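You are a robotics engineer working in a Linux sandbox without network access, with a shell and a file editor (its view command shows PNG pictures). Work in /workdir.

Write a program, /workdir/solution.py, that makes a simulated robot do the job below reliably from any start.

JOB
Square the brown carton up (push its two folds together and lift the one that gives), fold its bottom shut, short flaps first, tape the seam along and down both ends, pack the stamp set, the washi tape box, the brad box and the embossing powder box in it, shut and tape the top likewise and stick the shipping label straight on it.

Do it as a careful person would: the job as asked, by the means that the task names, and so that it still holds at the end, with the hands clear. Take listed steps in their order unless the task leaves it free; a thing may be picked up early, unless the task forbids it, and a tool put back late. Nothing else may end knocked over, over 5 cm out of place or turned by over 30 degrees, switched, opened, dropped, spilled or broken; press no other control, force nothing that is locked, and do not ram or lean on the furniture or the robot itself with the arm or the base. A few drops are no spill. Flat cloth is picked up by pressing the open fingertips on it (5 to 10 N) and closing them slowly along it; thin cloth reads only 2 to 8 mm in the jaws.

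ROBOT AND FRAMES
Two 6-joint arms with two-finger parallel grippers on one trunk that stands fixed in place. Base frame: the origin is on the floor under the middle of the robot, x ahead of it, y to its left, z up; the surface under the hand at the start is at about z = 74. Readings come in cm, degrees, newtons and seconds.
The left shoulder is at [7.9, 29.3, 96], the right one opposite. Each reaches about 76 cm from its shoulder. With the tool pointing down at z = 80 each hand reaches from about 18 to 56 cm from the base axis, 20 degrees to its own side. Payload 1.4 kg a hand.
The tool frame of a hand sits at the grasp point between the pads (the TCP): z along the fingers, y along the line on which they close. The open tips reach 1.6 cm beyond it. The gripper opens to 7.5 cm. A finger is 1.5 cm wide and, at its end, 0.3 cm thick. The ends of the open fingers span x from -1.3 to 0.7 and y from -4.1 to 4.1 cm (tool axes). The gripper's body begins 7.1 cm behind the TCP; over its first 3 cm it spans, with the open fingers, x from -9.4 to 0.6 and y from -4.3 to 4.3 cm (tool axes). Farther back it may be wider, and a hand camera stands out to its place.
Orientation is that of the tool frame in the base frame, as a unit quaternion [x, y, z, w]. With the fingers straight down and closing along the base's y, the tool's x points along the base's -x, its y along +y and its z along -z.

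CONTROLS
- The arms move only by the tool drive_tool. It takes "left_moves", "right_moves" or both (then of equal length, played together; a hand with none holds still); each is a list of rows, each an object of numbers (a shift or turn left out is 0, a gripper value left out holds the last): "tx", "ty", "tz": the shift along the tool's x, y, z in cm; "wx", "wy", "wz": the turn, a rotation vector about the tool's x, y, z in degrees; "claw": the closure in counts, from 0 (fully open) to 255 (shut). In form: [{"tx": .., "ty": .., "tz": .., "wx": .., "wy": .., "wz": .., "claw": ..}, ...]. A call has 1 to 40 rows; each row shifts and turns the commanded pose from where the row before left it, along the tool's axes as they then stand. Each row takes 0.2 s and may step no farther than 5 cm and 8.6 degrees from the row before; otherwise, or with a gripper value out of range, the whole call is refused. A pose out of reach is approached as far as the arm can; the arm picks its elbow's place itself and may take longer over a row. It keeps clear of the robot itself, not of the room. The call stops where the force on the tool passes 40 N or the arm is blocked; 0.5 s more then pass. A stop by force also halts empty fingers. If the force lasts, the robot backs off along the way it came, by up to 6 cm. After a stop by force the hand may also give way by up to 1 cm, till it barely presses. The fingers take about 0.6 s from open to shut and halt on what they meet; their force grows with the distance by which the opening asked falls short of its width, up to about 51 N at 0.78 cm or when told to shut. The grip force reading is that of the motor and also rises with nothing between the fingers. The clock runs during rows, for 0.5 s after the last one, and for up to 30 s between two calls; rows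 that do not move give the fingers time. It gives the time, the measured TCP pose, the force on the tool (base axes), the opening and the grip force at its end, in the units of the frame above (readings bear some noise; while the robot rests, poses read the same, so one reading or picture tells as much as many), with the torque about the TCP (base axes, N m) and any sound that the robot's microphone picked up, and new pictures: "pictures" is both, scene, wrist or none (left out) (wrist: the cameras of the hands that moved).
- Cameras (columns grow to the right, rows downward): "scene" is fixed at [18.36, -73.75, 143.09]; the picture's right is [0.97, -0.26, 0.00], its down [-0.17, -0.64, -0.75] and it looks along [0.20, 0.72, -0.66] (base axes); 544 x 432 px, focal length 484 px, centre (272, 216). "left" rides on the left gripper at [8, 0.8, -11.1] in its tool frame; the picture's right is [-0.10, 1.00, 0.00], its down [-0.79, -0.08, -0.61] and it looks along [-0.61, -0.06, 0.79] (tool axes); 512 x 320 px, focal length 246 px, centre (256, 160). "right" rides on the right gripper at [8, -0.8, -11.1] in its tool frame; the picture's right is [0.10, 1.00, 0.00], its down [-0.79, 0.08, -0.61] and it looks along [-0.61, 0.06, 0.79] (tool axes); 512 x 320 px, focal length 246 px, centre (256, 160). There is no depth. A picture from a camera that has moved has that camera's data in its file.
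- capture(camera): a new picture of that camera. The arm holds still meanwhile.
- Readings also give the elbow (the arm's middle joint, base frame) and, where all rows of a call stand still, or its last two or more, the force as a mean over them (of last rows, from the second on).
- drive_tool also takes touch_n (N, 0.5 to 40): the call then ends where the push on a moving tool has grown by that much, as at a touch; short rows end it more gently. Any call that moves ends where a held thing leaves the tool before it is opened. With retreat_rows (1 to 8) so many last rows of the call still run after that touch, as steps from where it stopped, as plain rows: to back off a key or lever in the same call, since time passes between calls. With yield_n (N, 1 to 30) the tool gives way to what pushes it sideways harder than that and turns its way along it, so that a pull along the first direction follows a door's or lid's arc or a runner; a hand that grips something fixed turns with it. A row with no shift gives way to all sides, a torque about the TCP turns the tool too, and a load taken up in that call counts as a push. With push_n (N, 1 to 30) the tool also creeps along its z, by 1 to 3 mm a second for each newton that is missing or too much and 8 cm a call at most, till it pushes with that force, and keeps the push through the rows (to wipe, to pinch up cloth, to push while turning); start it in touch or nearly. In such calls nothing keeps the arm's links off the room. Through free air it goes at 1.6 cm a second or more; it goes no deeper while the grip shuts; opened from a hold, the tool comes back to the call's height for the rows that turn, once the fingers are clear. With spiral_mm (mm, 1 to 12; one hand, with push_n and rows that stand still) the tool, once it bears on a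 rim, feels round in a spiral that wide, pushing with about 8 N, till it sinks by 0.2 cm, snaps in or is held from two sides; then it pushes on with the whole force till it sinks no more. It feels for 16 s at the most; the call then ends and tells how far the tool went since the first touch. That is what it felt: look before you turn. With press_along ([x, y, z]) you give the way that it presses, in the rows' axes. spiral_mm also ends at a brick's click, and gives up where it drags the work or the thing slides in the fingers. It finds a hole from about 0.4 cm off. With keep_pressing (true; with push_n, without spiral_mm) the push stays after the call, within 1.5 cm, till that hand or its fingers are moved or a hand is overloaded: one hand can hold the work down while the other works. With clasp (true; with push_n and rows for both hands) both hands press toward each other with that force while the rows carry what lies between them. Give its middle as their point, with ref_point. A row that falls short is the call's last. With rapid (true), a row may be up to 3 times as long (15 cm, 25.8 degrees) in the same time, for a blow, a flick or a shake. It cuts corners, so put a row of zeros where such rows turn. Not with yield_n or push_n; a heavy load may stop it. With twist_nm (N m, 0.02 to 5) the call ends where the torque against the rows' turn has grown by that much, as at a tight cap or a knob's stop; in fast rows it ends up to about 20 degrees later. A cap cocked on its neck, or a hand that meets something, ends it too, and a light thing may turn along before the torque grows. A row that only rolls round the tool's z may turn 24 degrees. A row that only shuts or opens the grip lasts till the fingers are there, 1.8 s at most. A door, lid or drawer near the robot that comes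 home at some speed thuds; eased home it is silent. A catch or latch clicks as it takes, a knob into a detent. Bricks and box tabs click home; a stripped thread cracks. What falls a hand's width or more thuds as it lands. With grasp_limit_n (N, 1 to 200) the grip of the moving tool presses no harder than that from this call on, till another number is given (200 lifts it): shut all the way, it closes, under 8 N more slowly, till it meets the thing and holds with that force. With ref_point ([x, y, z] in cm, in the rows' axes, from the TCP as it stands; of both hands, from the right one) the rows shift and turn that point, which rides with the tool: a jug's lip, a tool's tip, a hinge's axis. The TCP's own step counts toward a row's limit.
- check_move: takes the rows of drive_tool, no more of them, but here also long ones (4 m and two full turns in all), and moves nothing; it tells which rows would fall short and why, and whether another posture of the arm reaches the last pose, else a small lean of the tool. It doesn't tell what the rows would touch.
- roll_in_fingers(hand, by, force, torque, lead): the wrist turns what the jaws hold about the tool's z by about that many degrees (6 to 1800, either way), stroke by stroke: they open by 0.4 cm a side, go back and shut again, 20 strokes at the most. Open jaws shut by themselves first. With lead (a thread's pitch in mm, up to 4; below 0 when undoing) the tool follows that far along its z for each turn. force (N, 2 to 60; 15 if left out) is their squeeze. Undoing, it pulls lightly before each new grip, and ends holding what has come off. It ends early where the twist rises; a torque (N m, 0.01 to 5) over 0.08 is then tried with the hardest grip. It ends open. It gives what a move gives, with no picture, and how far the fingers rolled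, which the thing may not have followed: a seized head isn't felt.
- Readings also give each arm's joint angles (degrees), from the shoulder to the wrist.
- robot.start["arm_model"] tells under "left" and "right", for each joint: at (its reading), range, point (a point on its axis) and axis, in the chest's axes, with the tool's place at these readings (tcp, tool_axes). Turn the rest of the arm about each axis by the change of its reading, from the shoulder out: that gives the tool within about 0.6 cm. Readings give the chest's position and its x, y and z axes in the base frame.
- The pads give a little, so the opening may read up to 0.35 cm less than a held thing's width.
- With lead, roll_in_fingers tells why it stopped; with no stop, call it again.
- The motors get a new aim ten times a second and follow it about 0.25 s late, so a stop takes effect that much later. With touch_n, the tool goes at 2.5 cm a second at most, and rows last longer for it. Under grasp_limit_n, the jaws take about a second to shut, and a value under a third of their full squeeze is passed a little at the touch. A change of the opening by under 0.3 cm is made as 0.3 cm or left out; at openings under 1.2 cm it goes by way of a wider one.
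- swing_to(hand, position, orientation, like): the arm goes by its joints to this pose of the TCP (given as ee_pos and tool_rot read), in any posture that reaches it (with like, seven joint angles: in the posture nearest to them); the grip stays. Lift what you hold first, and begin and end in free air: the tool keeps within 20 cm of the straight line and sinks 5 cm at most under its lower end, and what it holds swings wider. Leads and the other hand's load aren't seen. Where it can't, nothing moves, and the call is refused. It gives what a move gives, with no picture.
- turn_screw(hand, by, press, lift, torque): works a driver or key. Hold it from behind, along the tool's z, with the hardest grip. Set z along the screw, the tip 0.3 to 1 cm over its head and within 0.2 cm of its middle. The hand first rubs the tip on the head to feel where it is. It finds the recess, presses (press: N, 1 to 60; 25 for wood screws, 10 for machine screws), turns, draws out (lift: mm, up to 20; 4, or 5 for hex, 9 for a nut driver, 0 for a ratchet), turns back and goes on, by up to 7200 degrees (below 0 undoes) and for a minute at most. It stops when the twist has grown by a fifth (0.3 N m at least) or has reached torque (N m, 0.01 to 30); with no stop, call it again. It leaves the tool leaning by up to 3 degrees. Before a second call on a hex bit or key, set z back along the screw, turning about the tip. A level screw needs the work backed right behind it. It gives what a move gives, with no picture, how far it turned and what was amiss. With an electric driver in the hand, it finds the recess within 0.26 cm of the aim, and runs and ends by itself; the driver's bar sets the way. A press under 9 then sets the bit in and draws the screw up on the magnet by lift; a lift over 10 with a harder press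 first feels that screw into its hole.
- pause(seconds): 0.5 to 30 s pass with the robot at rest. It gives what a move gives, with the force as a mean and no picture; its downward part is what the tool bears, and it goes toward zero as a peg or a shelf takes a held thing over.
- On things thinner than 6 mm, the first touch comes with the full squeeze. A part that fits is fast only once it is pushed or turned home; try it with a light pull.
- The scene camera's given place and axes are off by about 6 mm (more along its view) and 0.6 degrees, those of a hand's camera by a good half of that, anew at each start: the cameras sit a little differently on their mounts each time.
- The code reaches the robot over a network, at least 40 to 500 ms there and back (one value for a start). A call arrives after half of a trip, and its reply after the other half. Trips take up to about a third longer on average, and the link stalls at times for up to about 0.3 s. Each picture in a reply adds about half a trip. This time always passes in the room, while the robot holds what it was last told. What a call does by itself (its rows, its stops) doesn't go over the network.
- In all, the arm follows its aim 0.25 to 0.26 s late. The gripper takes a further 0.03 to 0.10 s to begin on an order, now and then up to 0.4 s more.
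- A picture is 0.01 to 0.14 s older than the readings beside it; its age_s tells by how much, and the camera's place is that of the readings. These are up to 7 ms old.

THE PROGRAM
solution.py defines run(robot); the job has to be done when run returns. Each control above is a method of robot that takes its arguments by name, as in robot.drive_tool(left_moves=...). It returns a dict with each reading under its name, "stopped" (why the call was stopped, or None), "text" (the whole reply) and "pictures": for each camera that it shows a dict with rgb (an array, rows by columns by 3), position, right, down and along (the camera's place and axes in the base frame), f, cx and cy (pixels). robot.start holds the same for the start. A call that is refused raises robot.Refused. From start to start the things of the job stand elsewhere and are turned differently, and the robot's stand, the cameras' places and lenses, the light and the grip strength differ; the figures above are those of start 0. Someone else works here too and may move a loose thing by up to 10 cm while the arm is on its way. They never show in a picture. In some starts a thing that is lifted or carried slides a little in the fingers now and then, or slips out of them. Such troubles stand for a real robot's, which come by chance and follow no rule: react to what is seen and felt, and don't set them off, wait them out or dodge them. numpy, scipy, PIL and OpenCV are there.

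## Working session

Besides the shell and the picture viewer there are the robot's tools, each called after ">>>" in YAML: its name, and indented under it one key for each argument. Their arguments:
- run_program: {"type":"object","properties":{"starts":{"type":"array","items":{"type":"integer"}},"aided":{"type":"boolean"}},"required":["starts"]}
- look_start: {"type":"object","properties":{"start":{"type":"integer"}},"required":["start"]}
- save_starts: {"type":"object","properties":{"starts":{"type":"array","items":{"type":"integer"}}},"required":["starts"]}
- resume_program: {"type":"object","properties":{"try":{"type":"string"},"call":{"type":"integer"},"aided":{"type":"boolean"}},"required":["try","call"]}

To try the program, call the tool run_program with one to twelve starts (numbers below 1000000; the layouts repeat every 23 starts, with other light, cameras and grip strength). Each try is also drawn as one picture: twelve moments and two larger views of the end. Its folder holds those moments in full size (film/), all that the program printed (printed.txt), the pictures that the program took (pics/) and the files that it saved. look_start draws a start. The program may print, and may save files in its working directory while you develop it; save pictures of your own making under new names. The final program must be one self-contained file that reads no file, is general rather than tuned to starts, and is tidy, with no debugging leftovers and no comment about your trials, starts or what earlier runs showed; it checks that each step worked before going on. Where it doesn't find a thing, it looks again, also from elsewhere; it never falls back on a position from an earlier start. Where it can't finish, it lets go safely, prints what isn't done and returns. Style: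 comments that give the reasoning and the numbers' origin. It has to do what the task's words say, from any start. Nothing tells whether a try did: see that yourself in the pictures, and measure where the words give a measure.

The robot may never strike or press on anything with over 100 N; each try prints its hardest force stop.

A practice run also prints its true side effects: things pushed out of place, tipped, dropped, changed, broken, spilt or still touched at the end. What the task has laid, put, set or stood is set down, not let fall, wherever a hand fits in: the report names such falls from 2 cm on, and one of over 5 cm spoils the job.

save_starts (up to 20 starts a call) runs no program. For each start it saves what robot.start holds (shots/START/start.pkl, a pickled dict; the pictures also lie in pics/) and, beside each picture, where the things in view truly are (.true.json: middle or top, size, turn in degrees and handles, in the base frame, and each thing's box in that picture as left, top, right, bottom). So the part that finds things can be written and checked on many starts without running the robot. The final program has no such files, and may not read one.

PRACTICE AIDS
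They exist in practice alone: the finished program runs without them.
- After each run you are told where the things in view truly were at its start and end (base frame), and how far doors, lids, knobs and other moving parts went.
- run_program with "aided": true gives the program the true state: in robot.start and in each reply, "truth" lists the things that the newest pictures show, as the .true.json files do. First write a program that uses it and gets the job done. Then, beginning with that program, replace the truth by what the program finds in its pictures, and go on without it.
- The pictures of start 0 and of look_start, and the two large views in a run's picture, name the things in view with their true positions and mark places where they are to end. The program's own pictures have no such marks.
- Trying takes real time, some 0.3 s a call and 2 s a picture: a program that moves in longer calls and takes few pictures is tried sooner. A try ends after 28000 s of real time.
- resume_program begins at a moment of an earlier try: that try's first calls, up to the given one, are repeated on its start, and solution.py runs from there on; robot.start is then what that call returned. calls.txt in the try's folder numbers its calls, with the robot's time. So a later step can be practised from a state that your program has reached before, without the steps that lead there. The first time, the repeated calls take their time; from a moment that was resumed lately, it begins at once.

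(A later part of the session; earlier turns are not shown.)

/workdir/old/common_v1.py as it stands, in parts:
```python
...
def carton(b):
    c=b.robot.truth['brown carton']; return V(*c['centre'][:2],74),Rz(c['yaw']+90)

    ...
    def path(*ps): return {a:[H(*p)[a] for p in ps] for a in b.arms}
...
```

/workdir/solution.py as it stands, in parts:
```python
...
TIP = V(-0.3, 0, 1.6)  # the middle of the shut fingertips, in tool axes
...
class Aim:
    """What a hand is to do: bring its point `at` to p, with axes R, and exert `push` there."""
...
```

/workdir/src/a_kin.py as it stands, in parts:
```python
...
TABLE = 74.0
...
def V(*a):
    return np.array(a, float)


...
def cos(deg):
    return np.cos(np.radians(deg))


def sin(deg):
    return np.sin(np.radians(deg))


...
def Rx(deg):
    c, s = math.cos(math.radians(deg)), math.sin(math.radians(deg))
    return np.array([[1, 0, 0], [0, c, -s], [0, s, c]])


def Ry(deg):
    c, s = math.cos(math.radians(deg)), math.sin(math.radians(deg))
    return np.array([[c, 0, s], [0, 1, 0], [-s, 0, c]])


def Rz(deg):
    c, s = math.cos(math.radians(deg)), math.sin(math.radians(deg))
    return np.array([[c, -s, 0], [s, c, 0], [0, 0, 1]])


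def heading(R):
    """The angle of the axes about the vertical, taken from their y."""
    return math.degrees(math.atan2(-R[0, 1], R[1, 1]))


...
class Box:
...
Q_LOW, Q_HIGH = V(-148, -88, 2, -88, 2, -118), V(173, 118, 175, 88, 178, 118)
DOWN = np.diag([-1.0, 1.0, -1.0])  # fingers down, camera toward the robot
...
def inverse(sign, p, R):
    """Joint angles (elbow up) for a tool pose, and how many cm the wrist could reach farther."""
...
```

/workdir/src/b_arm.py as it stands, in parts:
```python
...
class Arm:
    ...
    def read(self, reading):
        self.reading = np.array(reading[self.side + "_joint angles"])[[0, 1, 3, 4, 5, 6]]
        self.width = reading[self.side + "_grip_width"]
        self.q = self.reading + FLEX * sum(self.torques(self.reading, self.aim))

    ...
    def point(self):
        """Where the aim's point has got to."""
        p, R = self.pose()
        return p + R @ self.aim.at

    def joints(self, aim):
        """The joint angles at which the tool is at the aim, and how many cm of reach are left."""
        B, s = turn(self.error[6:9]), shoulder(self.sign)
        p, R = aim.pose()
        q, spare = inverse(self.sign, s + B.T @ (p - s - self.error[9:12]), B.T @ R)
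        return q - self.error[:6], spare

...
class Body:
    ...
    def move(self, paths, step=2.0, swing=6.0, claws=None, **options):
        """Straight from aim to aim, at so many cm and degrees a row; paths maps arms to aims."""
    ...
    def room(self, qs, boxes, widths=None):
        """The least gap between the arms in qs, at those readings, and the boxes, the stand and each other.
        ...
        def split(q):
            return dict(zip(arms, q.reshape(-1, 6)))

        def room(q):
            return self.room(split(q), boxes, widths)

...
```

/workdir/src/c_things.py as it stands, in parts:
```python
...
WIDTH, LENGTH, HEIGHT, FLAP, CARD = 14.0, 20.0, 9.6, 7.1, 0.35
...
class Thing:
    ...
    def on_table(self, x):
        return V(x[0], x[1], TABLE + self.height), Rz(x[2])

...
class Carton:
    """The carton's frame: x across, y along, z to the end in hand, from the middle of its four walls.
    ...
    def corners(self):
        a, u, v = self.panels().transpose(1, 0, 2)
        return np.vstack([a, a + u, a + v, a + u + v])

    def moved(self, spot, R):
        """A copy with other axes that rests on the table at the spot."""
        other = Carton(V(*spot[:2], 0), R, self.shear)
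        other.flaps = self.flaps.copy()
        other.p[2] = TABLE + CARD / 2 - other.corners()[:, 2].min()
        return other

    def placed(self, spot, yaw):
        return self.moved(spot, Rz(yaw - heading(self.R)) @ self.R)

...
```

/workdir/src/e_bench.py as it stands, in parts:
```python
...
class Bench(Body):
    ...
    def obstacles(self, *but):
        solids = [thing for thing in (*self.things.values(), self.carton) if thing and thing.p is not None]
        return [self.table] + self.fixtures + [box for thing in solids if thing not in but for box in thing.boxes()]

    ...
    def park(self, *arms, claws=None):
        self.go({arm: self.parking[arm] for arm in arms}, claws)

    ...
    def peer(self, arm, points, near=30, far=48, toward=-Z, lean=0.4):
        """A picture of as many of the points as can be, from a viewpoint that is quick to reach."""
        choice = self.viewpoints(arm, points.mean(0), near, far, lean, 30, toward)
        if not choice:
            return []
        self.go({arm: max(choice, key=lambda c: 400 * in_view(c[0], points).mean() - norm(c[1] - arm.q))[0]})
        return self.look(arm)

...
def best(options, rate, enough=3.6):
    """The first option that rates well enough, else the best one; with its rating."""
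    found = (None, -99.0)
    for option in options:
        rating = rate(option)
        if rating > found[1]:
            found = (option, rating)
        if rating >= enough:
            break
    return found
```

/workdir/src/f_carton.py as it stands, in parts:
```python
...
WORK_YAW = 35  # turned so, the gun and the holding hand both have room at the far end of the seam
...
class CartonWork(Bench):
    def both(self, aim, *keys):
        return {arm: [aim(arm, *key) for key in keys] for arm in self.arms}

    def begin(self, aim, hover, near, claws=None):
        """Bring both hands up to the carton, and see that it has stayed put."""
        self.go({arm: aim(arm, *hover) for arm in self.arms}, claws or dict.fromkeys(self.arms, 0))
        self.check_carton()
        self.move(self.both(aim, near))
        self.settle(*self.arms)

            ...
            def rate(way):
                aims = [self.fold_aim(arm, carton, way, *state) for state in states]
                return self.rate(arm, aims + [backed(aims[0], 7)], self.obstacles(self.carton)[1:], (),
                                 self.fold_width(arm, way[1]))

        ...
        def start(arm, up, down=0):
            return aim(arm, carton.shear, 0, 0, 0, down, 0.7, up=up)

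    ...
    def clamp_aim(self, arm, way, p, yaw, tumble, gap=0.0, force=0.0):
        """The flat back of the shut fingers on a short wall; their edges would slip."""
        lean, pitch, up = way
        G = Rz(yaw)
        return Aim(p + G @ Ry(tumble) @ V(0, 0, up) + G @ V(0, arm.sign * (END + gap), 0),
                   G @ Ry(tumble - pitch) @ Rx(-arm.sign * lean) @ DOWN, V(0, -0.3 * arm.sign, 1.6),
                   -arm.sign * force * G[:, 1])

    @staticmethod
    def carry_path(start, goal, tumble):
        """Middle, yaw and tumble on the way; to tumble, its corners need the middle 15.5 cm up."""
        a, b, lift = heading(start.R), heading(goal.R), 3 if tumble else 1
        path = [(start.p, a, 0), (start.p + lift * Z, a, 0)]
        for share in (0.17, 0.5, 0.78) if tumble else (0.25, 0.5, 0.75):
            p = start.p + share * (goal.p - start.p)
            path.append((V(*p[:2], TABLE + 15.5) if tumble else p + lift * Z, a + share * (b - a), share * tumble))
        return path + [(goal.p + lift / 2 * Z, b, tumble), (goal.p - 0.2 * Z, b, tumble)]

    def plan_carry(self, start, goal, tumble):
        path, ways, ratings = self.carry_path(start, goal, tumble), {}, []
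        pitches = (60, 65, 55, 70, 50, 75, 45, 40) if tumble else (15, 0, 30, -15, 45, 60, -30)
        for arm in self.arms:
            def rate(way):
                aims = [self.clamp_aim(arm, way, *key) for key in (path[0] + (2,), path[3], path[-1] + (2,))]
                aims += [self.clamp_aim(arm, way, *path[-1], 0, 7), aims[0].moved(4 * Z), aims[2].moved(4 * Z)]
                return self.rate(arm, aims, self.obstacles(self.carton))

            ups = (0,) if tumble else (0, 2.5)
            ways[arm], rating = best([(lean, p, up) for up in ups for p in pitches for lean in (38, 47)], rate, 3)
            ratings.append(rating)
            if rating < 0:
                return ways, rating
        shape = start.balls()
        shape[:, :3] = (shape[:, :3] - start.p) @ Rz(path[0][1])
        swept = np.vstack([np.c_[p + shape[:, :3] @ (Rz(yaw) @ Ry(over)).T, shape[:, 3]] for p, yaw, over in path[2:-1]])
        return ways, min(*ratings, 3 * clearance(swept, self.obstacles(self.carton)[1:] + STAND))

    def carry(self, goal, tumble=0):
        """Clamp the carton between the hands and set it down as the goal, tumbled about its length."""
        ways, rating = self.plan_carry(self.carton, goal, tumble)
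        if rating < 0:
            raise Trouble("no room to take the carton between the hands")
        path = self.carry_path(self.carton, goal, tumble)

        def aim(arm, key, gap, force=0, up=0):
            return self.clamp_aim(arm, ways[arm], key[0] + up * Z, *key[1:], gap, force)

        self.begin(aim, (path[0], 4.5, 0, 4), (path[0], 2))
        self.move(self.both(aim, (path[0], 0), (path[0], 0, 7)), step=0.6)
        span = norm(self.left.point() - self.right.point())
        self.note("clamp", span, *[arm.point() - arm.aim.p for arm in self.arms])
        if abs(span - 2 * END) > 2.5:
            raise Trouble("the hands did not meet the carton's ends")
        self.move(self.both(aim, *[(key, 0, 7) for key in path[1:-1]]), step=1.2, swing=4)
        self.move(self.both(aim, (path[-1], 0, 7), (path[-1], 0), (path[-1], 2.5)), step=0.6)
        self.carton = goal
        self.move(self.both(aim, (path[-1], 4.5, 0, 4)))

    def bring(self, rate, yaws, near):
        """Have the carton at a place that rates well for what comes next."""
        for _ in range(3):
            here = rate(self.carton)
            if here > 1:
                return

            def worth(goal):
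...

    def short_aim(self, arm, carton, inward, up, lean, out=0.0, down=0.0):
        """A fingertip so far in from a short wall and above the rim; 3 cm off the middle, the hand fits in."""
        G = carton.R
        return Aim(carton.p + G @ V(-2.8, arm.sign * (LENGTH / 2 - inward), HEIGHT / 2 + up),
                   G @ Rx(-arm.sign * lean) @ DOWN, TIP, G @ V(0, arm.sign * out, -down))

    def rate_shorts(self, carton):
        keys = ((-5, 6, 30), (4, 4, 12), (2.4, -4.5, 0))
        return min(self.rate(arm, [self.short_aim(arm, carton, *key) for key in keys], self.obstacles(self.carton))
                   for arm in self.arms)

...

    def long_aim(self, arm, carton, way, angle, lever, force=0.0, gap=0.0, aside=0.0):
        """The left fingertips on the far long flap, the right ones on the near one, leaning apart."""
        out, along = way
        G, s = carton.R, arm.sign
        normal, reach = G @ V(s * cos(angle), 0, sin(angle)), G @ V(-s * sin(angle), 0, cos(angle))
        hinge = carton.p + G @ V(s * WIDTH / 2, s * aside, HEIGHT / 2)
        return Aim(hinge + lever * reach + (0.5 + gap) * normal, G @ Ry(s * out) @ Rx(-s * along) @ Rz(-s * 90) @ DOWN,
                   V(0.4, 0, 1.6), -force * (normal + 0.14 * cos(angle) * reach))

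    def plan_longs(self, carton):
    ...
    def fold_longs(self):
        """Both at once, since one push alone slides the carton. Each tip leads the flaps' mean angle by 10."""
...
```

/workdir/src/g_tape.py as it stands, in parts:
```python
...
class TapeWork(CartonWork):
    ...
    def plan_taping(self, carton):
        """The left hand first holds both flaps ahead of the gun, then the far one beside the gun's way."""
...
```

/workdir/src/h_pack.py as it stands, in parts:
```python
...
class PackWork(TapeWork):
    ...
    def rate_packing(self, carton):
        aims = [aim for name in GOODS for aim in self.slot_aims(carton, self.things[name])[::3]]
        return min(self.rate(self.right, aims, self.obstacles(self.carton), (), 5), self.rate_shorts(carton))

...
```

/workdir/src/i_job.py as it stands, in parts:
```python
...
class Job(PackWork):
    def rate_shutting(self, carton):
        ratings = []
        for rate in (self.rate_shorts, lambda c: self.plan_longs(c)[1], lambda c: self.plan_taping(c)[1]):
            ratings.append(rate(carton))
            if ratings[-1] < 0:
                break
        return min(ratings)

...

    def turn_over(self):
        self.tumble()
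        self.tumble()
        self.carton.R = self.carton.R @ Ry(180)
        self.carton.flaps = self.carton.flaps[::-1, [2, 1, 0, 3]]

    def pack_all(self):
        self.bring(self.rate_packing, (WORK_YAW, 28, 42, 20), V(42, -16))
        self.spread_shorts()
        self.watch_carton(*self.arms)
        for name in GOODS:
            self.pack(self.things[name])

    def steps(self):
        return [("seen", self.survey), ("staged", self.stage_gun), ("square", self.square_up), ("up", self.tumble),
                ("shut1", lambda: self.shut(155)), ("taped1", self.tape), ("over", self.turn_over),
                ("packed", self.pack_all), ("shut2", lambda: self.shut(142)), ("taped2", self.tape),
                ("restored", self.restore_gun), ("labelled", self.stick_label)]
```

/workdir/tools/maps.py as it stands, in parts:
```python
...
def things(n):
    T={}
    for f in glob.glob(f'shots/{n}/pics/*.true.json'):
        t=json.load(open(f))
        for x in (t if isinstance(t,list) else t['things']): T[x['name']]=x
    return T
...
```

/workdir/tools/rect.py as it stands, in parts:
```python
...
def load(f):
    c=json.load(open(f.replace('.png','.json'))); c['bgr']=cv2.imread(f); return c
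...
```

```bash
cd /workdir && cat > tools/world.py <<'E'
# planning-only dry run over layouts: world.py 0-22 [from_step] [-v]
exec(open('/workdir/tools/lib.py').read())
import sys
LAY=json.load(open('/workdir/tools/layouts.json')); VERB='-v' in sys.argv
def fmt(a):
    if isinstance(a,Carton): return 'C(%.0f,%.0f,%.0f)'%(*a.p[:2],heading(a.R))
    if isinstance(a,Thing): return a.name[:5]
    if isinstance(a,(float,np.floating)): return '%.1f'%a
    if isinstance(a,np.ndarray): return str(np.round(a,1).tolist())
    if isinstance(a,(tuple,list)): return '('+' '.join(map(fmt,a))+')'
    return str(a)
class Rb:
    def pause(s,**k): pass
class Dry(Job):
    def note(s,*a):
        if a[0] in ('bring','stage','relay','ways') or VERB: s.out.append(' '.join(map(fmt,a)))
    def survey(s):
        L=s.L
        for k,x in L['things'].items(): t=s.things[k]; t.p,t.R=t.on_table(V(*x))
        if s.label.R[0,0]<0: s.label.R=s.label.R@Rz(180)
        s.gun.p,s.gun.R=s.gun.on_table(V(37.4+L['dx'],-46.9+L['dy'],10))
        s.carton=Carton(O,Ry(-90),2).placed(L['flat'][:2],L['flat'][2]); s.fixtures=[]
        s.near_edge=min(box.corners()[:,0].min() for box in s.obstacles()[1:])
        s.fixtures=[Box(V(L['leaf'],-18.4+L['dy'],TABLE)+share*V(14.6,0,26.5)+10*X,np.eye(3),(21,43,3.4)) for share in np.linspace(.06,.95,8)]
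        s.park(*s.arms,claws=dict.fromkeys(s.arms,0))
    def look(s,*c): s.pics+=len(c); return []
    def watch(s,t,arm): s.peer(arm,t.p[None],24,38)
    def watch_carton(s,*arms):
        for a in arms: s.peer(a,s.carton.corners(),30,48)
    def check_carton(s): s.pics+=3
    def confirm(s,t,a): s.expect=HANDLE_WIDTH if t is s.gun else 0 if t is s.label else t.solids[0][1][1]
    def measure_shear(s,v): pass
    def measure_gun(s):
        try: Job.measure_gun(s)
        except Trouble as e:
            if 'sit well' not in str(e): raise
    def drag(s,g): s.out.append('drag '+fmt(g)); Job.drag(s,g)
    def play(s,poses,claws=None,**k):
        s.calls+=1; s.rows+=len(next(iter(poses.values())))
        for arm,P in poses.items():
            m=min(min((q-Q_LOW).min(),(Q_HIGH-q).min(),8*sp) for q,sp in (inverse(arm.sign,*x) for x in P))
            if m<1.05: s.out.append('!!margin %s %.1f %s'%(arm.side,m,[f.name for f in traceback.extract_stack()[-5:-2]]))
            arm.q=arm.joints(arm.aim)[0]; arm.reading=arm.q.copy()
            if claws and arm in claws:
                arm.width=claws[arm] or s.expect*(traceback.extract_stack()[-3].name=='seize')
        r=s.room({a:a.q for a in poses},s.fixtures)
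        if r<0.3: s.out.append('!!room %.1f %s'%(r,[f.name for f in traceback.extract_stack()[-5:-2]]))
def go(n):
    r=Rb(); r.start=pickle.load(open(f'/workdir/shots/{n}/start.pkl','rb')); b=Dry(r); b.L=LAY[str(n)]; b.out=[]; b.calls=b.rows=b.pics=b.expect=0
    t0=time.time(); ok=True
    for name,step in b.steps():
        t=time.time()
        try: step()
        except Trouble as e: b.out.append('FAIL %s: %s %s'%(name,e,[f.name for f in traceback.extract_tb(e.__traceback__)[1:]])); ok=False; break
        except Exception: b.out.append(traceback.format_exc()[-900:]); ok=False; break
        if time.time()-t>8: b.out.append('%s %.0fs'%(name,time.time()-t))
        if name==STOP: break
    return '%d %s %.0fs calls %d rows %d pics %d | '%(n,'ok' if ok else 'BAD',time.time()-t0,b.calls,b.rows,b.pics)+' | '.join(b.out)
STOP=([a for a in sys.argv[2:] if a[0]!='-']+[None])[0]
if __name__=='__main__':
    from multiprocessing import Pool
    ns=list(range(23)) if sys.argv[1]=='all' else list(map(int,sys.argv[1].split(',')))
    with Pool(2) as p:
        for o in p.imap(go,ns): print(o,flush=True)
E
export OMP_NUM_THREADS=1 OPENBLAS_NUM_THREADS=1; time python tools/world.py 13,2
```

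```text
13 BAD 2s calls 32 rows 325 pics 14 | stage [42.4, -41.9, 10.0] [42.9, -48.8, 25.0] 3.0 | !!margin right 0.6 ['tumble', 'carry', 'move'] | !!margin right 0.6 ['peer', 'go', 'travel'] | bring -35.2 C(38,-10,20) -19.7 | FAIL shut1: no place for the carton where the hands have room ['<lambda>', 'shut', 'bring']
2 BAD 3s calls 38 rows 374 pics 19 | stage [37.4, -46.9, 10.0] [37.7, -53.5, 20.0] 3.5 | drag C(32,-18,0) | bring -34.5 C(30,-12,20) -12.3 | FAIL shut1: no place for the carton where the hands have room ['<lambda>', 'shut', 'bring']
real	0m3.506s
user	0m5.572s
sys	0m0.085s
```

```bash
cd /workdir && cat > /tmp/t2.py <<'E'
import sys; sys.argv=['x','13']
__name__='w'
exec(open('/workdir/tools/world.py').read())
def mk(n):
    r=Rb(); r.start=pickle.load(open(f'/workdir/shots/{n}/start.pkl','rb')); b=Dry(r); b.L=LAY[str(n)]; b.out=[]; b.calls=b.rows=b.pics=b.expect=0; b.survey(); return b
b=mk(13)
for t in b.things.values(): t.p=None
b.fixtures=[]
for yaw in (20,35):
  for x in (34,38,42,46):
    row=[]
    for y in (-22,-16,-10):
        c=Carton(O,Rz(yaw)).moved((x,y),Rz(yaw)); b.carton=c
        row.append('%6.1f %6.1f %6.1f'%(b.rate_shorts(c),b.plan_longs(c)[1],b.plan_taping(c)[1]))
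    print(yaw,x,' | '.join(row))
c=Carton(O,Rz(35)).moved((40,-14),Rz(35)); print(c.p)
for a in b.arms:
    for key in ((-5, 6, 30), (4, 4, 12), (2.4, -4.5, 0)):
        aim=b.short_aim(a,c,*key); print(a.side,key,a.joints(aim))
E
python /tmp/t2.py
```

```text
20 34  -34.5  -34.5   -0.1 |  -19.6    3.2   -0.2 |  -13.9    4.0   -0.6
20 38  -37.1  -44.8    2.5 |  -26.0  -34.5    1.7 |  -19.7    3.7   -4.3
20 42  -55.2  -67.7    1.3 |  -43.6  -44.5   -0.4 |  -32.1  -34.5   -4.6
20 46  -74.7  -91.7   -0.2 |  -46.4  -69.6   -3.2 |  -39.2  -51.7   -6.3
35 34  -41.9  -43.0   -2.9 |  -33.8  -22.6   -2.9 |  -28.9    3.1   -2.9
35 38  -49.1  -40.2   -1.8 |  -47.3  -23.2   -1.8 |  -44.7    2.7   -1.5
35 42  -65.7  -38.2    3.9 |  -57.2  -23.6    2.8 |  -53.4    2.2    1.5
35 46  -94.2  -52.9    4.0 |  -86.2  -34.5    4.0 |  -82.6  -11.0    2.6
[ 40.   -14.    86.07]
left (-5, 6, 30) (array([ 47.9 ,   2.14, 109.13,  38.92,  86.46,  83.84]), 16.860464252187505)
left (4, 4, 12) (array([50.11, 41.56, 52.63, 73.85, 88.98, 85.22]), 2.9397817114484397)
left (2.4, -4.5, 0) (array([50.33, 52.27, 51.83, 75.9 , 90.  , 85.33]), 2.821151808371013)
right (-5, 6, 30) (array([ -3.52,  64.48,  13.76, 121.53,  66.97, -42.59]), -3.2190004141157544)
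right (4, 4, 12) (array([ 12.11,  34.91,  63.32,  86.5 ,  78.96, -23.35]), 4.74966624835438)
right (2.4, -4.5, 0) (array([ 14.94,  32.91,  84.99,  62.11,  90.  , -20.06]), 9.649288190706237)
```

```bash
cd /workdir && python - <<'E'
s=open('src/f_carton.py').read()
a=s.index('    def short_aim('); b=s.index('    def long_aim(')
s=s[:a]+'''    @staticmethod
    def short_aim(arm, carton, inward, up, out=0.0, down=0.0):
        """A fingertip so far in from a short wall and above the rim.

        Upright and 2.8 cm off the middle, the hand fits in between the long flaps; higher up it has to lean.
        """
        G, high = carton.R, np.clip((up + 1) / 6, 0, 1.5)
        return Aim(carton.p + G @ V(-2.8, arm.sign * (LENGTH / 2 - inward), HEIGHT / 2 + up),
                   G @ Ry(-22 * high) @ Rx(-arm.sign * (2 + 10 * high)) @ DOWN, TIP, G @ V(0, arm.sign * out, -down))

    def rate_shorts(self, carton, spread=0):
        keys = ((-3 - spread, 9), (-2 - spread, 5), (3.5, 2.8), (4, 0.5), (2.4, -4.5))
        return min(self.rate(arm, [self.short_aim(arm, carton, *key) for key in keys], self.obstacles(self.carton))
                   for arm in self.arms)

    def fold_shorts(self, most, dwell):
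        """Bend both short flaps at once, so that the pushes cancel, down to `most` degrees."""
        carton = self.carton

        def aim(arm, *key):
            return self.short_aim(arm, carton, *key)

        lever = 5.4
        deepest = (lever * sin(most) - 0.5 * cos(most), lever * cos(most) + 0.5 * sin(most) - 0.4, -4 * cos(most), 4 * sin(most))
        if carton.flaps[0, 1::2].min() < 50:
            out = 7 * sin(min(0, carton.flaps[0, 1::2].min()))
            self.begin(aim, (out - 3, 9), (out - 2, 5 + out / 4))
            self.move(self.both(aim, (0, 5), (2, 4.5), (3.5, 2.8), (4, 0.5)), step=1)
        else:
            self.begin(aim, (3, 10), (4, 4))
        self.move(self.both(aim, (4, -1.5, 0, 2), deepest), step=1)
        self.note("shorts", *[carton.R.T @ (arm.point() - arm.aim.p) for arm in self.arms])
        self.move(self.both(aim, (4, 0.5), (4, -1.5, 0, 2), deepest), step=1)
        self.robot.pause(seconds=dwell)
        self.move(self.both(aim, (3.5, -1), (4, 4), (2, 10)), step=1.5)
        carton.flaps[0, 1::2] = 88

    def spread_shorts(self):
        """The hand with its camera is longer than the carton, so the short flaps have to lean out."""
        def aim(arm, *key):
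            return self.short_aim(arm, self.carton, *key)

        self.begin(aim, (2.5, 11), (2.5, 8.5))
        arc = [(0.5 * cos(a) - 5.4 * sin(a), 5.4 * cos(a) + 0.5 * sin(a) - 0.4, 1.5 * cos(a), 1.5 * sin(a))
               for a in (0, 25, 50, 70)]
        self.move(self.both(aim, (2.5, 5), *arc), step=1)
        self.move(self.both(aim, (-2.5, 5), (0, 8), (0, 11)), step=1.5)
        self.carton.flaps[0, 1::2] = -35

'''+s[b:]
open('src/f_carton.py','w').write(s)
s=open('src/i_job.py').read()
a=s.index('    def rate_shutting'); b=s.index('    def turn_over')
s=s[:a]+'''    def rate_flaps(self, carton):
        rating = self.rate_shorts(carton)
        return min(rating, self.plan_longs(carton)[1]) if rating > 0 else rating

    def shut(self, most):
        self.bring(self.rate_flaps, (0, 10, -10, 20), V(38, -12))
        self.fold_shorts(most, 20)
        self.watch_carton(*self.arms)
        self.fold_longs()
        self.watch_carton(*self.arms)
        self.bring(lambda carton: self.plan_taping(carton)[1], (35, 28, 42, 20), V(43, -18))

'''+s[b:]
s=s.replace('self.bring(self.rate_packing, (WORK_YAW, 28, 42, 20), V(42, -16))','self.bring(lambda c: min(self.rate_packing(c), self.rate_flaps(c)), (0, 10, -10, 20), V(38, -12))')
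open('src/i_job.py','w').write(s)
s=open('src/h_pack.py').read()
s=s.replace('self.rate_shorts(carton))','self.rate_shorts(carton, 4))')
open('src/h_pack.py','w').write(s)
E
export OMP_NUM_THREADS=1 OPENBLAS_NUM_THREADS=1; time python tools/world.py all
```

```text
0 BAD 39s calls 270 rows 2517 pics 97 | stage [42.4, -46.9, 10.0] [42.7, -53.5, 20.0] 3.0 | drag C(38,-18,-10) | bring -2.1 C(34,-12,5) 2.2 | bring -51.8 C(38,-12,20) 2.6 | bring -2.5 C(42,-18,35) 2.9 | !!margin right 0.0 ['tape', 'go', 'travel'] | !!margin right 0.0 ['go', 'tape', 'move'] | !!margin right 0.6 ['begin', 'go', 'travel'] | !!margin right 0.6 ['carry', 'begin', 'move'] | bring -2.0 C(38,-14,5) 2.3 | bring -62.2 C(30,-20,10) 1.1 | relay stamp [30.0, 6.8, 0.0] 214 8 (left ((15 0 -20) 1.1) ([29.8, 3.5, 0.0] 0)) 2.1 | relay washi [29.7, 13.8, -170.0] 331 8 (left ((0 0 180) 4.0) ([29.8, 13.5, -30.0] 0)) 4.0 | relay brad  [50.7, 0.7, -5.0] 229 8 (left ((-30 0 0) 2.8) ([47.3, -1.5, -60.0] 0)) 3.8 | relay embos [44.0, 10.8, 153.0] 393 8 (left ((-15 0 180) 3.1) ([39.8, 6.0, -90.0] 0)) 4.0 | packed 24s | Traceback (most recent call last):
  File "/workdir/tools/world.py", line 53, in go
    try: step()
         ~~~~^^
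  File "sol", line 1992, in <lambda>
  File "sol", line 1969, in shut
  File "sol", line 1449, in bring
  File "sol", line 1212, in best
  File "sol", line 1446, in worth
  File "sol", line 1966, in rate_flaps
  File "sol", line 1536, in plan_longs
  File "sol", line 1521, in long_aim
TypeError: cannot unpack non-iterable NoneType object

1 BAD 39s calls 251 rows 2427 pics 91 | stage [37.4, -51.9, 10.0] [37.7, -58.5, 20.0] 3.6 | bring -44.0 C(34,-16,5) 1.4 | !!margin right 1.0 ['tumble', 'carry', 'move'] | !!margin right 1.0 ['peer', 'go', 'travel'] | bring -54.7 C(36,-16,20) 2.2 | bring -0.4 C(40,-20,-5) 2.4 | bring -1.0 C(34,-22,5) 2.0 | over 10s | bring -34.5 C(30,-22,10) 1.1 | relay stamp [32.2, -0.2, 12.0] 103 8 (right ((0 0 0) 2.9) ([43.5, -9.0, -60.0] 0)) 3.9 | relay washi [27.1, 8.6, -94.0] 153 8 (left ((-30 0 0) 0.9) ([23.5, 8.5, -90.0] 0)) 1.9 | relay brad  [42.7, 0.9, 5.0] 89 8 (left ((-45 0 0) 3.2) ([46.0, -11.5, -60.0] 0)) 3.9 | packed 15s | bring -1.1 C(32,-8,0) -0.1 | FAIL shut2: no place for the carton where the hands have room ['<lambda>', 'shut', 'bring']
2 BAD 23s calls 236 rows 2310 pics 90 | stage [37.4, -46.9, 10.0] [37.7, -53.5, 20.0] 3.5 | drag C(32,-18,0) | bring -34.5 C(34,-12,10) 2.1 | !!room 0.1 ['shut', 'fold_shorts', 'move'] | !!margin left 1.0 ['begin', 'go', 'travel'] | !!margin left 1.0 ['fold_longs', 'begin', 'move'] | bring -7.4 C(42,-20,35) 3.4 | !!margin right 0.6 ['bring', 'carry', 'move'] | !!margin right 0.6 ['peer', 'go', 'travel'] | !!margin right 0.0 ['tape', 'go', 'travel'] | !!margin right 0.0 ['go', 'tape', 'move'] | bring -75.9 C(36,-14,-5) 3.3 | !!margin right 0.6 ['begin', 'go', 'travel'] | !!margin right 0.6 ['carry', 'begin', 'move'] | bring -56.9 C(30,-22,10) 1.1 | relay washi [23.1, 16.6, -5.0] 190 8 (left ((15 0 0) 4.0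) ([25.5, 13.5, -30.0] 0)) 4.0 | relay brad  [41.5, 8.3, -69.0] 155 8 (left ((-60 0 0) 3.0) ([40.5, 6.0, -60.0] 0)) 4.0 | packed 11s | Traceback (most recent call last):
  File "/workdir/tools/world.py", line 53, in go
    try: step()
         ~~~~^^
  File "sol", line 1992, in <lambda>
  File "sol", line 1969, in shut
  File "sol", line 1449, in bring
  File "sol", line 1212, in best
  File "sol", line 1446, in worth
  File "sol", line 1966, in rate_flaps
  File "sol", line 1536, in plan_longs
  File "sol", line 1521, in long_aim
TypeError: cannot unpack non-iterable NoneType object

3 BAD 1s calls 12 rows 81 pics 4 | stage [37.4, -41.9, 10.0] [37.9, -48.8, 25.0] 3.2 | FAIL square: no room at the carton's folds ['square_up', 'square']
4 BAD 4s calls 23 rows 210 pics 9 | stage [52.4, -51.9, 10.0] [52.9, -58.8, 25.0] 3.3 | bring -35.5 C(48,-20,5) -0.4 | FAIL up: no place for the carton where the hands have room ['tumble', 'bring']
5 BAD 4s calls 30 rows 265 pics 14 | stage [47.4, -56.9, 10.0] [47.7, -63.5, 20.0] 3.1 | drag C(40,-30,-0) | bring -22.2 C(40,-22,-5) -0.4 | FAIL up: no place for the carton where the hands have room ['tumble', 'bring']
6 BAD 27s calls 258 rows 2573 pics 96 | stage [37.4, -36.9, 10.0] [38.1, -44.0, 30.0] 3.2 | drag C(34,-12,0) | bring -34.5 C(38,-12,20) 2.6 | bring -2.5 C(42,-18,35) 2.9 | !!margin right 0.0 ['tape', 'go', 'travel'] | !!margin right 0.0 ['go', 'tape', 'move'] | bring -1.9 C(40,-14,-5) 3.3 | bring 0.4 C(38,-12,5) 2.8 | bring -55.0 C(30,-16,10) 1.1 | relay stamp [53.8, 0.6, 176.0] 99 6 (left ((-30 0 180) 1.8) ([50.0, 1.0, -30.0] 0)) 2.8 | relay washi [29.9, 23.7, 105.0] 135 8 (left ((0 0 0) 3.0) ([27.5, 6.0, 0.0] 0)) 3.2 | relay brad  [44.7, 15.9, -120.0] 82 8 (left ((0 0 0) 4.0) ([42.5, 8.5, -60.0] 0)) 4.0 | packed 13s | Traceback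 (most recent call last):
  File "/workdir/tools/world.py", line 53, in go
    try: step()
         ~~~~^^
  File "sol", line 1992, in <lambda>
  File "sol", line 1969, in shut
  File "sol", line 1449, in bring
  File "sol", line 1212, in best
  File "sol", line 1446, in worth
  File "sol", line 1966, in rate_flaps
  File "sol", line 1536, in plan_longs
  File "sol", line 1521, in long_aim
TypeError: cannot unpack non-iterable NoneType object

7 BAD 39s calls 242 rows 2378 pics 86 | stage [47.4, -51.9, 10.0] [47.7, -58.5, 20.0] 3.2 | bring -15.9 C(34,-14,5) 1.8 | !!margin right 0.6 ['tumble', 'carry', 'move'] | !!margin right 0.6 ['peer', 'go', 'travel'] | bring -46.9 C(36,-16,20) 2.2 | bring -0.4 C(40,-14,-5) 3.3 | bring -62.2 C(30,-22,10) 1.1 | relay stamp [34.8, 0.9, -2.0] 231 8 (right ((-30 0 0) 1.2) ([38.4, -1.5, -30.0] 0)) 2.2 | relay brad  [50.4, 0.2, 8.0] 280 8 (left ((-30 0 0) 4.0) ([48.4, -1.5, -90.0] 0)) 2.7 | relay embos [44.7, 10.5, -57.0] 461 8 (left ((-15 0 0) 4.0) ([40.9, 6.0, -60.0] 0)) 4.0 | packed 21s | Traceback (most recent call last):
  File "/workdir/tools/world.py", line 53, in go
    try: step()
         ~~~~^^
  File "sol", line 1992, in <lambda>
  File "sol", line 1969, in shut
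  File "sol", line 1449, in bring
  File "sol", line 1212, in best
  File "sol", line 1446, in worth
  File "sol", line 1966, in rate_flaps
  File "sol", line 1536, in plan_longs
  File "sol", line 1521, in long_aim
TypeError: cannot unpack non-iterable NoneType object

8 BAD 4s calls 23 rows 218 pics 9 | stage [52.4, -56.9, 10.0] [52.7, -63.5, 20.0] 3.0 | bring -58.3 C(46,-24,5) -0.4 | FAIL up: no place for the carton where the hands have room ['tumble', 'bring']
9 BAD 4s calls 23 rows 211 pics 9 | stage [47.4, -51.9, 10.0] [47.7, -58.5, 20.0] 3.2 | bring -38.8 C(46,-20,5) -0.0 | FAIL up: no place for the carton where the hands have room ['tumble', 'bring']
10 BAD 19s calls 154 rows 1587 pics 62 | stage [47.4, -41.9, 10.0] [48.1, -49.0, 30.0] 3.5 | bring -45.1 C(42,-10,5) 0.4 | bring 0.4 C(42,-10,5) 0.4 | !!margin left 0.6 ['tumble', 'carry', 'move'] | !!margin right 0.6 ['tumble', 'carry', 'move'] | !!margin left 0.6 ['peer', 'go', 'travel'] | !!margin right 0.6 ['peer', 'go', 'travel'] | up 9s | bring -97.4 C(38,-12,20) 2.6 | bring -2.5 C(42,-18,35) 2.9 | !!margin right 0.0 ['tape', 'go', 'travel'] | !!margin right 0.0 ['go', 'tape', 'move'] | bring -0.2 C(40,-14,-5) 3.1 | Traceback (most recent call last):
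  File "/workdir/tools/world.py", line 53, in go
    try: step()
         ~~~~^^
  File "sol", line 1983, in pack_all
  File "sol", line 1449, in bring
  File "sol", line 1212, in best
  File "sol", line 1446, in worth
  File "sol", line 1983, in <lambda>
  File "sol", line 1966, in rate_flaps
  File "sol", line 1536, in plan_longs
  File "sol", line 1521, in long_aim
TypeError: cannot unpack non-iterable NoneType object

11 BAD 33s calls 262 rows 2649 pics 92 | stage [52.4, -51.9, 10.0] [52.9, -58.8, 25.0] 3.3 | bring -10.0 C(36,-12,5) 1.8 | bring -57.9 C(38,-12,20) 2.6 | bring -2.5 C(42,-18,35) 2.9 | !!margin right 0.0 ['tape', 'go', 'travel'] | !!margin right 0.0 ['go', 'tape', 'move'] | !!margin right 0.6 ['begin', 'go', 'travel'] | !!margin right 0.6 ['carry', 'begin', 'move'] | bring -0.4 C(40,-12,-5) 2.3 | bring -55.0 C(32,-20,10) 1.0 | relay stamp [38.0, 6.0, -77.0] 258 8 (left ((-15 0 0) 3.2) ([37.0, 6.0, -30.0] 0)) 4.0 | relay washi [52.3, -1.2, 67.0] 321 6 (right ((-30 0 0) 3.8) ([49.5, -4.0, -30.0] 0)) 4.0 | relay brad  [63.7, -11.9, 159.0] 216 5 (right ((-45 0 180) 4.0) ([57.0, -11.5, -90.0] 180)) 3.9 | relay embos [47.1, 7.6, -4.0] 373 8 (left ((-15 0 0) 4.0) ([42.0, 6.0, -60.0] 0)) 4.0 | packed 17s | Traceback (most recent call last):
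  File "/workdir/tools/world.py", line 53, in go
    try: step()
         ~~~~^^
  File "sol", line 1992, in <lambda>
  File "sol", line 1969, in shut
  File "sol", line 1449, in bring
  File "sol", line 1212, in best
  File "sol", line 1446, in worth
  File "sol", line 1966, in rate_flaps
  File "sol", line 1536, in plan_longs
  File "sol", line 1521, in long_aim
TypeError: cannot unpack non-iterable NoneType object

12 BAD 36s calls 251 rows 2419 pics 91 | stage [42.4, -51.9, 10.0] [42.7, -58.5, 20.0] 4.0 | bring -3.3 C(34,-18,5) 0.4 | bring 0.4 C(34,-18,5) 0.4 | !!margin right 0.6 ['tumble', 'carry', 'move'] | !!margin right 0.6 ['peer', 'go', 'travel'] | up 12s | bring -11.0 C(36,-16,20) 2.2 | bring -0.4 C(40,-18,-5) 2.4 | bring -1.2 C(36,-16,5) 2.3 | bring -56.9 C(30,-22,10) 1.1 | relay washi [36.7, 8.0, -7.0] 330 8 (left ((0 0 0) 3.5) ([36.8, 8.5, -60.0] 0)) 4.0 | relay brad  [33.9, -0.9, 102.0] 220 8 (left ((-30 0 180) 3.7) ([34.3, 1.0, -60.0] 0)) 4.0 | !!room -2.5 ['seize', 'go', 'travel'] | !!room -3.5 ['pick', 'seize', 'move'] | !!room -3.1 ['pick', 'seize', 'move'] | !!room -3.1 ['relay', 'pick', 'seize'] | !!room -4.0 ['relay', 'pick', 'move'] | !!room -4.2 ['relay', 'go', 'travel'] | !!room -3.2 ['pack', 'relay', 'move'] | !!room -3.2 ['pack', 'relay', 'move'] | !!room -3.2 ['pack', 'relay', 'let_go'] | !!room -2.6 ['relay', 'let_go', 'move'] | relay embos [45.9, 2.7, -2.0] 456 8 (left ((-30 0 0) 3.8) ([41.8, 3.5, -90.0] 0)) 4.0 | packed 14s | Traceback (most recent call last):
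  File "/workdir/tools/world.py", line 53, in go
    try: step()
         ~~~~^^
  File "sol", line 1992, in <lambda>
  File "sol", line 1969, in shut
  File "sol", line 1449, in bring
  File "sol", line 1212, in best
  File "sol", line 1446, in worth
  File "sol", line 1966, in rate_flaps
  File "sol", line 1536, in plan_longs
  File "sol", line 1521, in long_aim
TypeError: cannot unpack non-iterable NoneType object

13 BAD 11s calls 153 rows 1637 pics 62 | stage [42.4, -41.9, 10.0] [42.9, -48.8, 25.0] 3.0 | !!margin right 0.6 ['tumble', 'carry', 'move'] | !!margin right 0.6 ['peer', 'go', 'travel'] | bring -35.2 C(38,-12,20) 2.6 | bring -2.5 C(42,-18,35) 2.9 | !!margin right 0.0 ['tape', 'go', 'travel'] | !!margin right 0.0 ['go', 'tape', 'move'] | bring -1.9 C(40,-14,-5) 3.3 | bring -0.2 C(38,-14,-5) 2.6 | Traceback (most recent call last):
  File "/workdir/tools/world.py", line 53, in go
    try: step()
         ~~~~^^
  File "sol", line 1983, in pack_all
  File "sol", line 1449, in bring
  File "sol", line 1212, in best
  File "sol", line 1446, in worth
  File "sol", line 1983, in <lambda>
  File "sol", line 1966, in rate_flaps
  File "sol", line 1536, in plan_longs
  File "sol", line 1521, in long_aim
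TypeError: cannot unpack non-iterable NoneType object

14 BAD 4s calls 23 rows 220 pics 9 | stage [47.4, -56.9, 10.0] [47.7, -63.5, 20.0] 3.1 | bring -1.3 C(46,-18,5) -0.3 | FAIL up: no place for the carton where the hands have room ['tumble', 'bring']
15 BAD 10s calls 40 rows 412 pics 19 | stage [52.4, -36.9, 10.0] [53.4, -44.3, 35.0] 2.8 | bring -0.8 C(42,-10,5) 0.4 | bring 0.4 C(42,-10,5) 0.4 | !!margin left 0.6 ['tumble', 'carry', 'move'] | !!margin right 0.6 ['tumble', 'carry', 'move'] | !!margin left 0.6 ['peer', 'go', 'travel'] | !!margin right 0.6 ['peer', 'go', 'travel'] | up 9s | Traceback (most recent call last):
  File "/workdir/tools/world.py", line 53, in go
    try: step()
         ~~~~^^
  File "sol", line 1991, in <lambda>
  File "sol", line 1969, in shut
  File "sol", line 1449, in bring
  File "sol", line 1212, in best
  File "sol", line 1446, in worth
  File "sol", line 1966, in rate_flaps
  File "sol", line 1536, in plan_longs
  File "sol", line 1521, in long_aim
TypeError: cannot unpack non-iterable NoneType object

16 BAD 35s calls 255 rows 2520 pics 87 | stage [42.4, -51.9, 10.0] [42.7, -58.5, 20.0] 4.0 | bring -99.0 C(36,-16,5) 0.4 | bring 0.4 C(36,-14,-5) 0.5 | !!margin right 0.6 ['tumble', 'carry', 'move'] | !!margin right 0.6 ['peer', 'go', 'travel'] | up 9s | bring -71.3 C(36,-16,20) 2.2 | bring -0.4 C(40,-16,-5) 3.1 | bring -69.8 C(32,-20,10) 1.0 | relay stamp [40.2, 1.9, -114.0] 196 8 (left ((-15 0 0) 3.4) ([40.6, 1.0, -60.0] 0)) 2.9 | relay washi [37.3, 11.6, 2.0] 338 8 (left ((0 0 0) 4.0) ([35.6, 11.0, -60.0] 0)) 4.0 | relay brad  [53.1, 1.6, -144.0] 248 7 (right ((-30 0 200) 2.6) ([50.6, 1.0, -30.0] 0)) 3.0 | relay embos [52.2, 10.7, -10.0] 355 8 (left ((-15 0 0) 4.0) ([43.1, 3.5, -60.0] 0)) 4.0 | packed 16s | Traceback (most recent call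 last):
  File "/workdir/tools/world.py", line 53, in go
    try: step()
         ~~~~^^
  File "sol", line 1992, in <lambda>
  File "sol", line 1969, in shut
  File "sol", line 1449, in bring
  File "sol", line 1212, in best
  File "sol", line 1446, in worth
  File "sol", line 1966, in rate_flaps
  File "sol", line 1536, in plan_longs
  File "sol", line 1521, in long_aim
TypeError: cannot unpack non-iterable NoneType object

17 BAD 11s calls 41 rows 486 pics 19 | stage [52.4, -46.9, 10.0] [53.1, -54.0, 30.0] 3.5 | bring -40.6 C(42,-10,-5) 0.2 | bring 0.2 C(42,-10,-5) 0.2 | !!margin right 0.6 ['tumble', 'carry', 'move'] | !!margin right 0.6 ['peer', 'go', 'travel'] | up 9s | Traceback (most recent call last):
  File "/workdir/tools/world.py", line 53, in go
    try: step()
         ~~~~^^
  File "sol", line 1991, in <lambda>
  File "sol", line 1969, in shut
  File "sol", line 1449, in bring
  File "sol", line 1212, in best
  File "sol", line 1446, in worth
  File "sol", line 1966, in rate_flaps
  File "sol", line 1536, in plan_longs
  File "sol", line 1521, in long_aim
TypeError: cannot unpack non-iterable NoneType object

18 BAD 3s calls 23 rows 217 pics 9 | stage [47.4, -56.9, 10.0] [47.7, -63.5, 20.0] 3.1 | bring -1.5 C(44,-22,5) -0.1 | FAIL up: no place for the carton where the hands have room ['tumble', 'bring']
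19 BAD 4s calls 30 rows 293 pics 14 | stage [47.4, -51.9, 10.0] [47.7, -58.5, 20.0] 3.2 | drag C(40,-24,-0) | bring -13.2 C(42,-18,-5) -0.4 | FAIL up: no place for the carton where the hands have room ['tumble', 'bring']
20 BAD 9s calls 40 rows 399 pics 19 | stage [47.4, -41.9, 10.0] [48.1, -49.0, 30.0] 3.5 | bring -1.4 C(42,-10,5) 0.4 | bring 0.4 C(42,-10,5) 0.4 | !!margin left 0.6 ['tumble', 'carry', 'move'] | !!margin right 0.6 ['tumble', 'carry', 'move'] | !!margin left 0.6 ['peer', 'go', 'travel'] | !!margin right 0.6 ['peer', 'go', 'travel'] | Traceback (most recent call last):
  File "/workdir/tools/world.py", line 53, in go
    try: step()
         ~~~~^^
  File "sol", line 1991, in <lambda>
  File "sol", line 1969, in shut
  File "sol", line 1449, in bring
  File "sol", line 1212, in best
  File "sol", line 1446, in worth
  File "sol", line 1966, in rate_flaps
  File "sol", line 1536, in plan_longs
  File "sol", line 1521, in long_aim
TypeError: cannot unpack non-iterable NoneType object

21 BAD 12s calls 153 rows 1633 pics 62 | stage [47.4, -41.9, 10.0] [48.1, -49.0, 30.0] 3.5 | bring -16.0 C(38,-8,-5) 2.0 | !!margin right 0.6 ['tumble', 'carry', 'move'] | !!margin right 0.6 ['peer', 'go', 'travel'] | bring -65.1 C(38,-12,20) 2.6 | bring -2.5 C(42,-18,35) 2.9 | !!margin right 0.0 ['tape', 'go', 'travel'] | !!margin right 0.0 ['go', 'tape', 'move'] | bring -0.2 C(40,-14,-5) 3.3 | Traceback (most recent call last):
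  File "/workdir/tools/world.py", line 53, in go
    try: step()
         ~~~~^^
  File "sol", line 1983, in pack_all
  File "sol", line 1449, in bring
  File "sol", line 1212, in best
  File "sol", line 1446, in worth
  File "sol", line 1983, in <lambda>
  File "sol", line 1966, in rate_flaps
  File "sol", line 1536, in plan_longs
  File "sol", line 1521, in long_aim
TypeError: cannot unpack non-iterable NoneType object

22 BAD 11s calls 41 rows 418 pics 19 | stage [52.4, -41.9, 10.0] [53.1, -49.0, 30.0] 2.7 | bring -1.3 C(42,-10,5) 0.4 | bring 0.4 C(42,-10,5) 0.4 | !!margin left 0.6 ['tumble', 'carry', 'move'] | !!margin right 0.6 ['tumble', 'carry', 'move'] | !!margin left 0.6 ['peer', 'go', 'travel'] | !!margin right 0.6 ['peer', 'go', 'travel'] | up 9s | Traceback (most recent call last):
  File "/workdir/tools/world.py", line 53, in go
    try: step()
         ~~~~^^
  File "sol", line 1991, in <lambda>
  File "sol", line 1969, in shut
  File "sol", line 1449, in bring
  File "sol", line 1212, in best
  File "sol", line 1446, in worth
  File "sol", line 1966, in rate_flaps
  File "sol", line 1536, in plan_longs
  File "sol", line 1521, in long_aim
TypeError: cannot unpack non-iterable NoneType object

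real	3m11.392s
user	6m18.677s
sys	0m0.149s
```

```bash
cd /workdir && python - <<'E'
s=open('src/e_bench.py').read()
s=s.replace("found = (None, -99.0)","found = (None, -math.inf)")
open('src/e_bench.py','w').write(s)
s=open('tools/world.py').read()
s=s.replace("traceback.format_exc()[-900:]","traceback.format_exc()[-260:]").replace("if a[0] in ('bring','stage','relay','ways') or VERB","if a[0] in SHOW or VERB")
s=s.replace("class Rb:","SHOW=os.environ.get('SHOW','bring').split(',')\nclass Rb:").replace("' | '.join(b.out)","' | '.join(dict.fromkeys(b.out))").replace("[f.name for f in traceback.extract_stack()[-5:-2]]","'.'.join(f.name for f in traceback.extract_stack()[-5:-2])")
s=s.replace("def go(n):\n    r=Rb(); r.start=pickle.load(open(f'/workdir/shots/{n}/start.pkl','rb')); b=Dry(r); b.L=LAY[str(n)]; b.out=[]; b.calls=b.rows=b.pics=b.expect=0\n","""def mk(n):
    r=Rb(); r.start=pickle.load(open(f'/workdir/shots/{n}/start.pkl','rb')); b=Dry(r); b.L=LAY[str(n)]; b.out=[]; b.calls=b.rows=b.pics=b.expect=0
    return b
def empty():
    b=mk(13); b.survey(); b.fixtures=[]; b.carton=None
    for t in b.things.values(): t.p=None
    return b
def grid(f,yaws,xs=range(50,29,-2),ys=range(-2,-31,-2)):
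    print('   '+'  '.join(('yaw %d'%a).ljust(len(ys)) for a in yaws),' y',ys[0],'..',ys[-1])
    for x in xs:
        print(x,'  '.join(''.join('.' if r<0 else str(int(r)) for r in (f(x,y,a) for y in ys)) for a in yaws))
def go(n):
    b=mk(n)
""")
open('tools/world.py','w').write(s)
E
cat > /tmp/t2.py <<'E'
import sys; sys.argv=['x','13']
__name__='w'
exec(open('/workdir/tools/world.py').read())
b=empty()
def st(x,y,a,R=np.eye(3)): return Carton(O,R).moved((x,y),Rz(a)@R)
def tumble(x,y,a,leans,T=90):
    s=st(x,y,a,Ry(-90)); g=st(x,y,a); path=b.carry_path(s,g,T); out=[]
    for arm in b.arms:
        def rate(way):
            aims = [b.clamp_aim(arm, way, *key) for key in (path[0] + (2,), path[3], path[-1] + (2,),path[-1]+(0,7))]
            return b.rate(arm,aims,[b.table])
        w,r=best([(l,p*np.sign(T),0) for l in leans for p in (60,50,70,40,80,30,20,90,10,0)],rate,3); out.append(r)
        if r<0: break
    return min(out)
for leans,T in (((38,47),90),((58,),90),((70,),90),((38,47,58),-90)):
    print(leans,T); grid(lambda x,y,a:tumble(x,y,a,leans,T),(-15,-5,5,15,25,35),range(50,29,-4))
E
time python /tmp/t2.py
```

```text
(38, 47) 90
   yaw -15          yaw -5           yaw 5            yaw 15           yaw 25           yaw 35           y -2 .. -30
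50 ...............  ...............  ...............  ...............  ...............  ...............
46 ...............  ...............  ...............  ...............  ...............  ...............
42 ...............  000000.........  0..............  ...............  ...............  ...............
38 ...............  2233220000.....  100000.........  ...............  ...............  ...............
34 ...............  11111111.000...  222200000......  ...............  ...............  ...............
30 ...............  ...............  ........000....  ......0........  ...............  ...............
(58,) 90
   yaw -15          yaw -5           yaw 5            yaw 15           yaw 25           yaw 35           y -2 .. -30
50 ...............  ...............  ...............  ...............  ...............  ...............
46 ...............  ...............  ...............  ...............  ...............  ...............
42 ...............  .011...........  ...............  ...............  ...............  ...............
38 ...............  222210.........  1..............  ...............  ...............  ...............
34 ...............  3333211........  211............  ...............  ...............  ...............
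30 ...............  ...............  ...............  ...............  ...............  ...............
(70,) 90
   yaw -15          yaw -5           yaw 5            yaw 15           yaw 25           yaw 35           y -2 .. -30
50 ...............  ...............  ...............  ...............  ...............  ...............
46 ...............  ...............  ...............  ...............  ...............  ...............
42 ...............  ...............  ...............  ...............  ...............  ...............
38 ...............  1210...........  ...............  ...............  ...............  ...............
34 ....0000.......  23211..........  1..............  ...............  ...............  ...............
30 ...............  000000.........  ...............  ...............  ...............  ...............
(38, 47, 58) -90
   yaw -15          yaw -5           yaw 5            yaw 15           yaw 25           yaw 35           y -2 .. -30
50 ...............  00011111.......  000............  ...............  ...............  ...............
46 ...............  33333333332....  333322.........  ...............  ...............  ...............
42 333332221111...  33333333333322.  3333333322.....  222............  ...............  ...............
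38 333333333323321  333333333333222  333333333222...  333333222......  ...............  ...............
34 2110..........0  333333323222222  3333333332222..  22222222.22....  22222222.......  ...............
30 21.............  00............1  1222222222001..  22222222222....  22222222.......  2222.1.........
real	0m20.680s
user	0m20.757s
sys	0m0.052s
```

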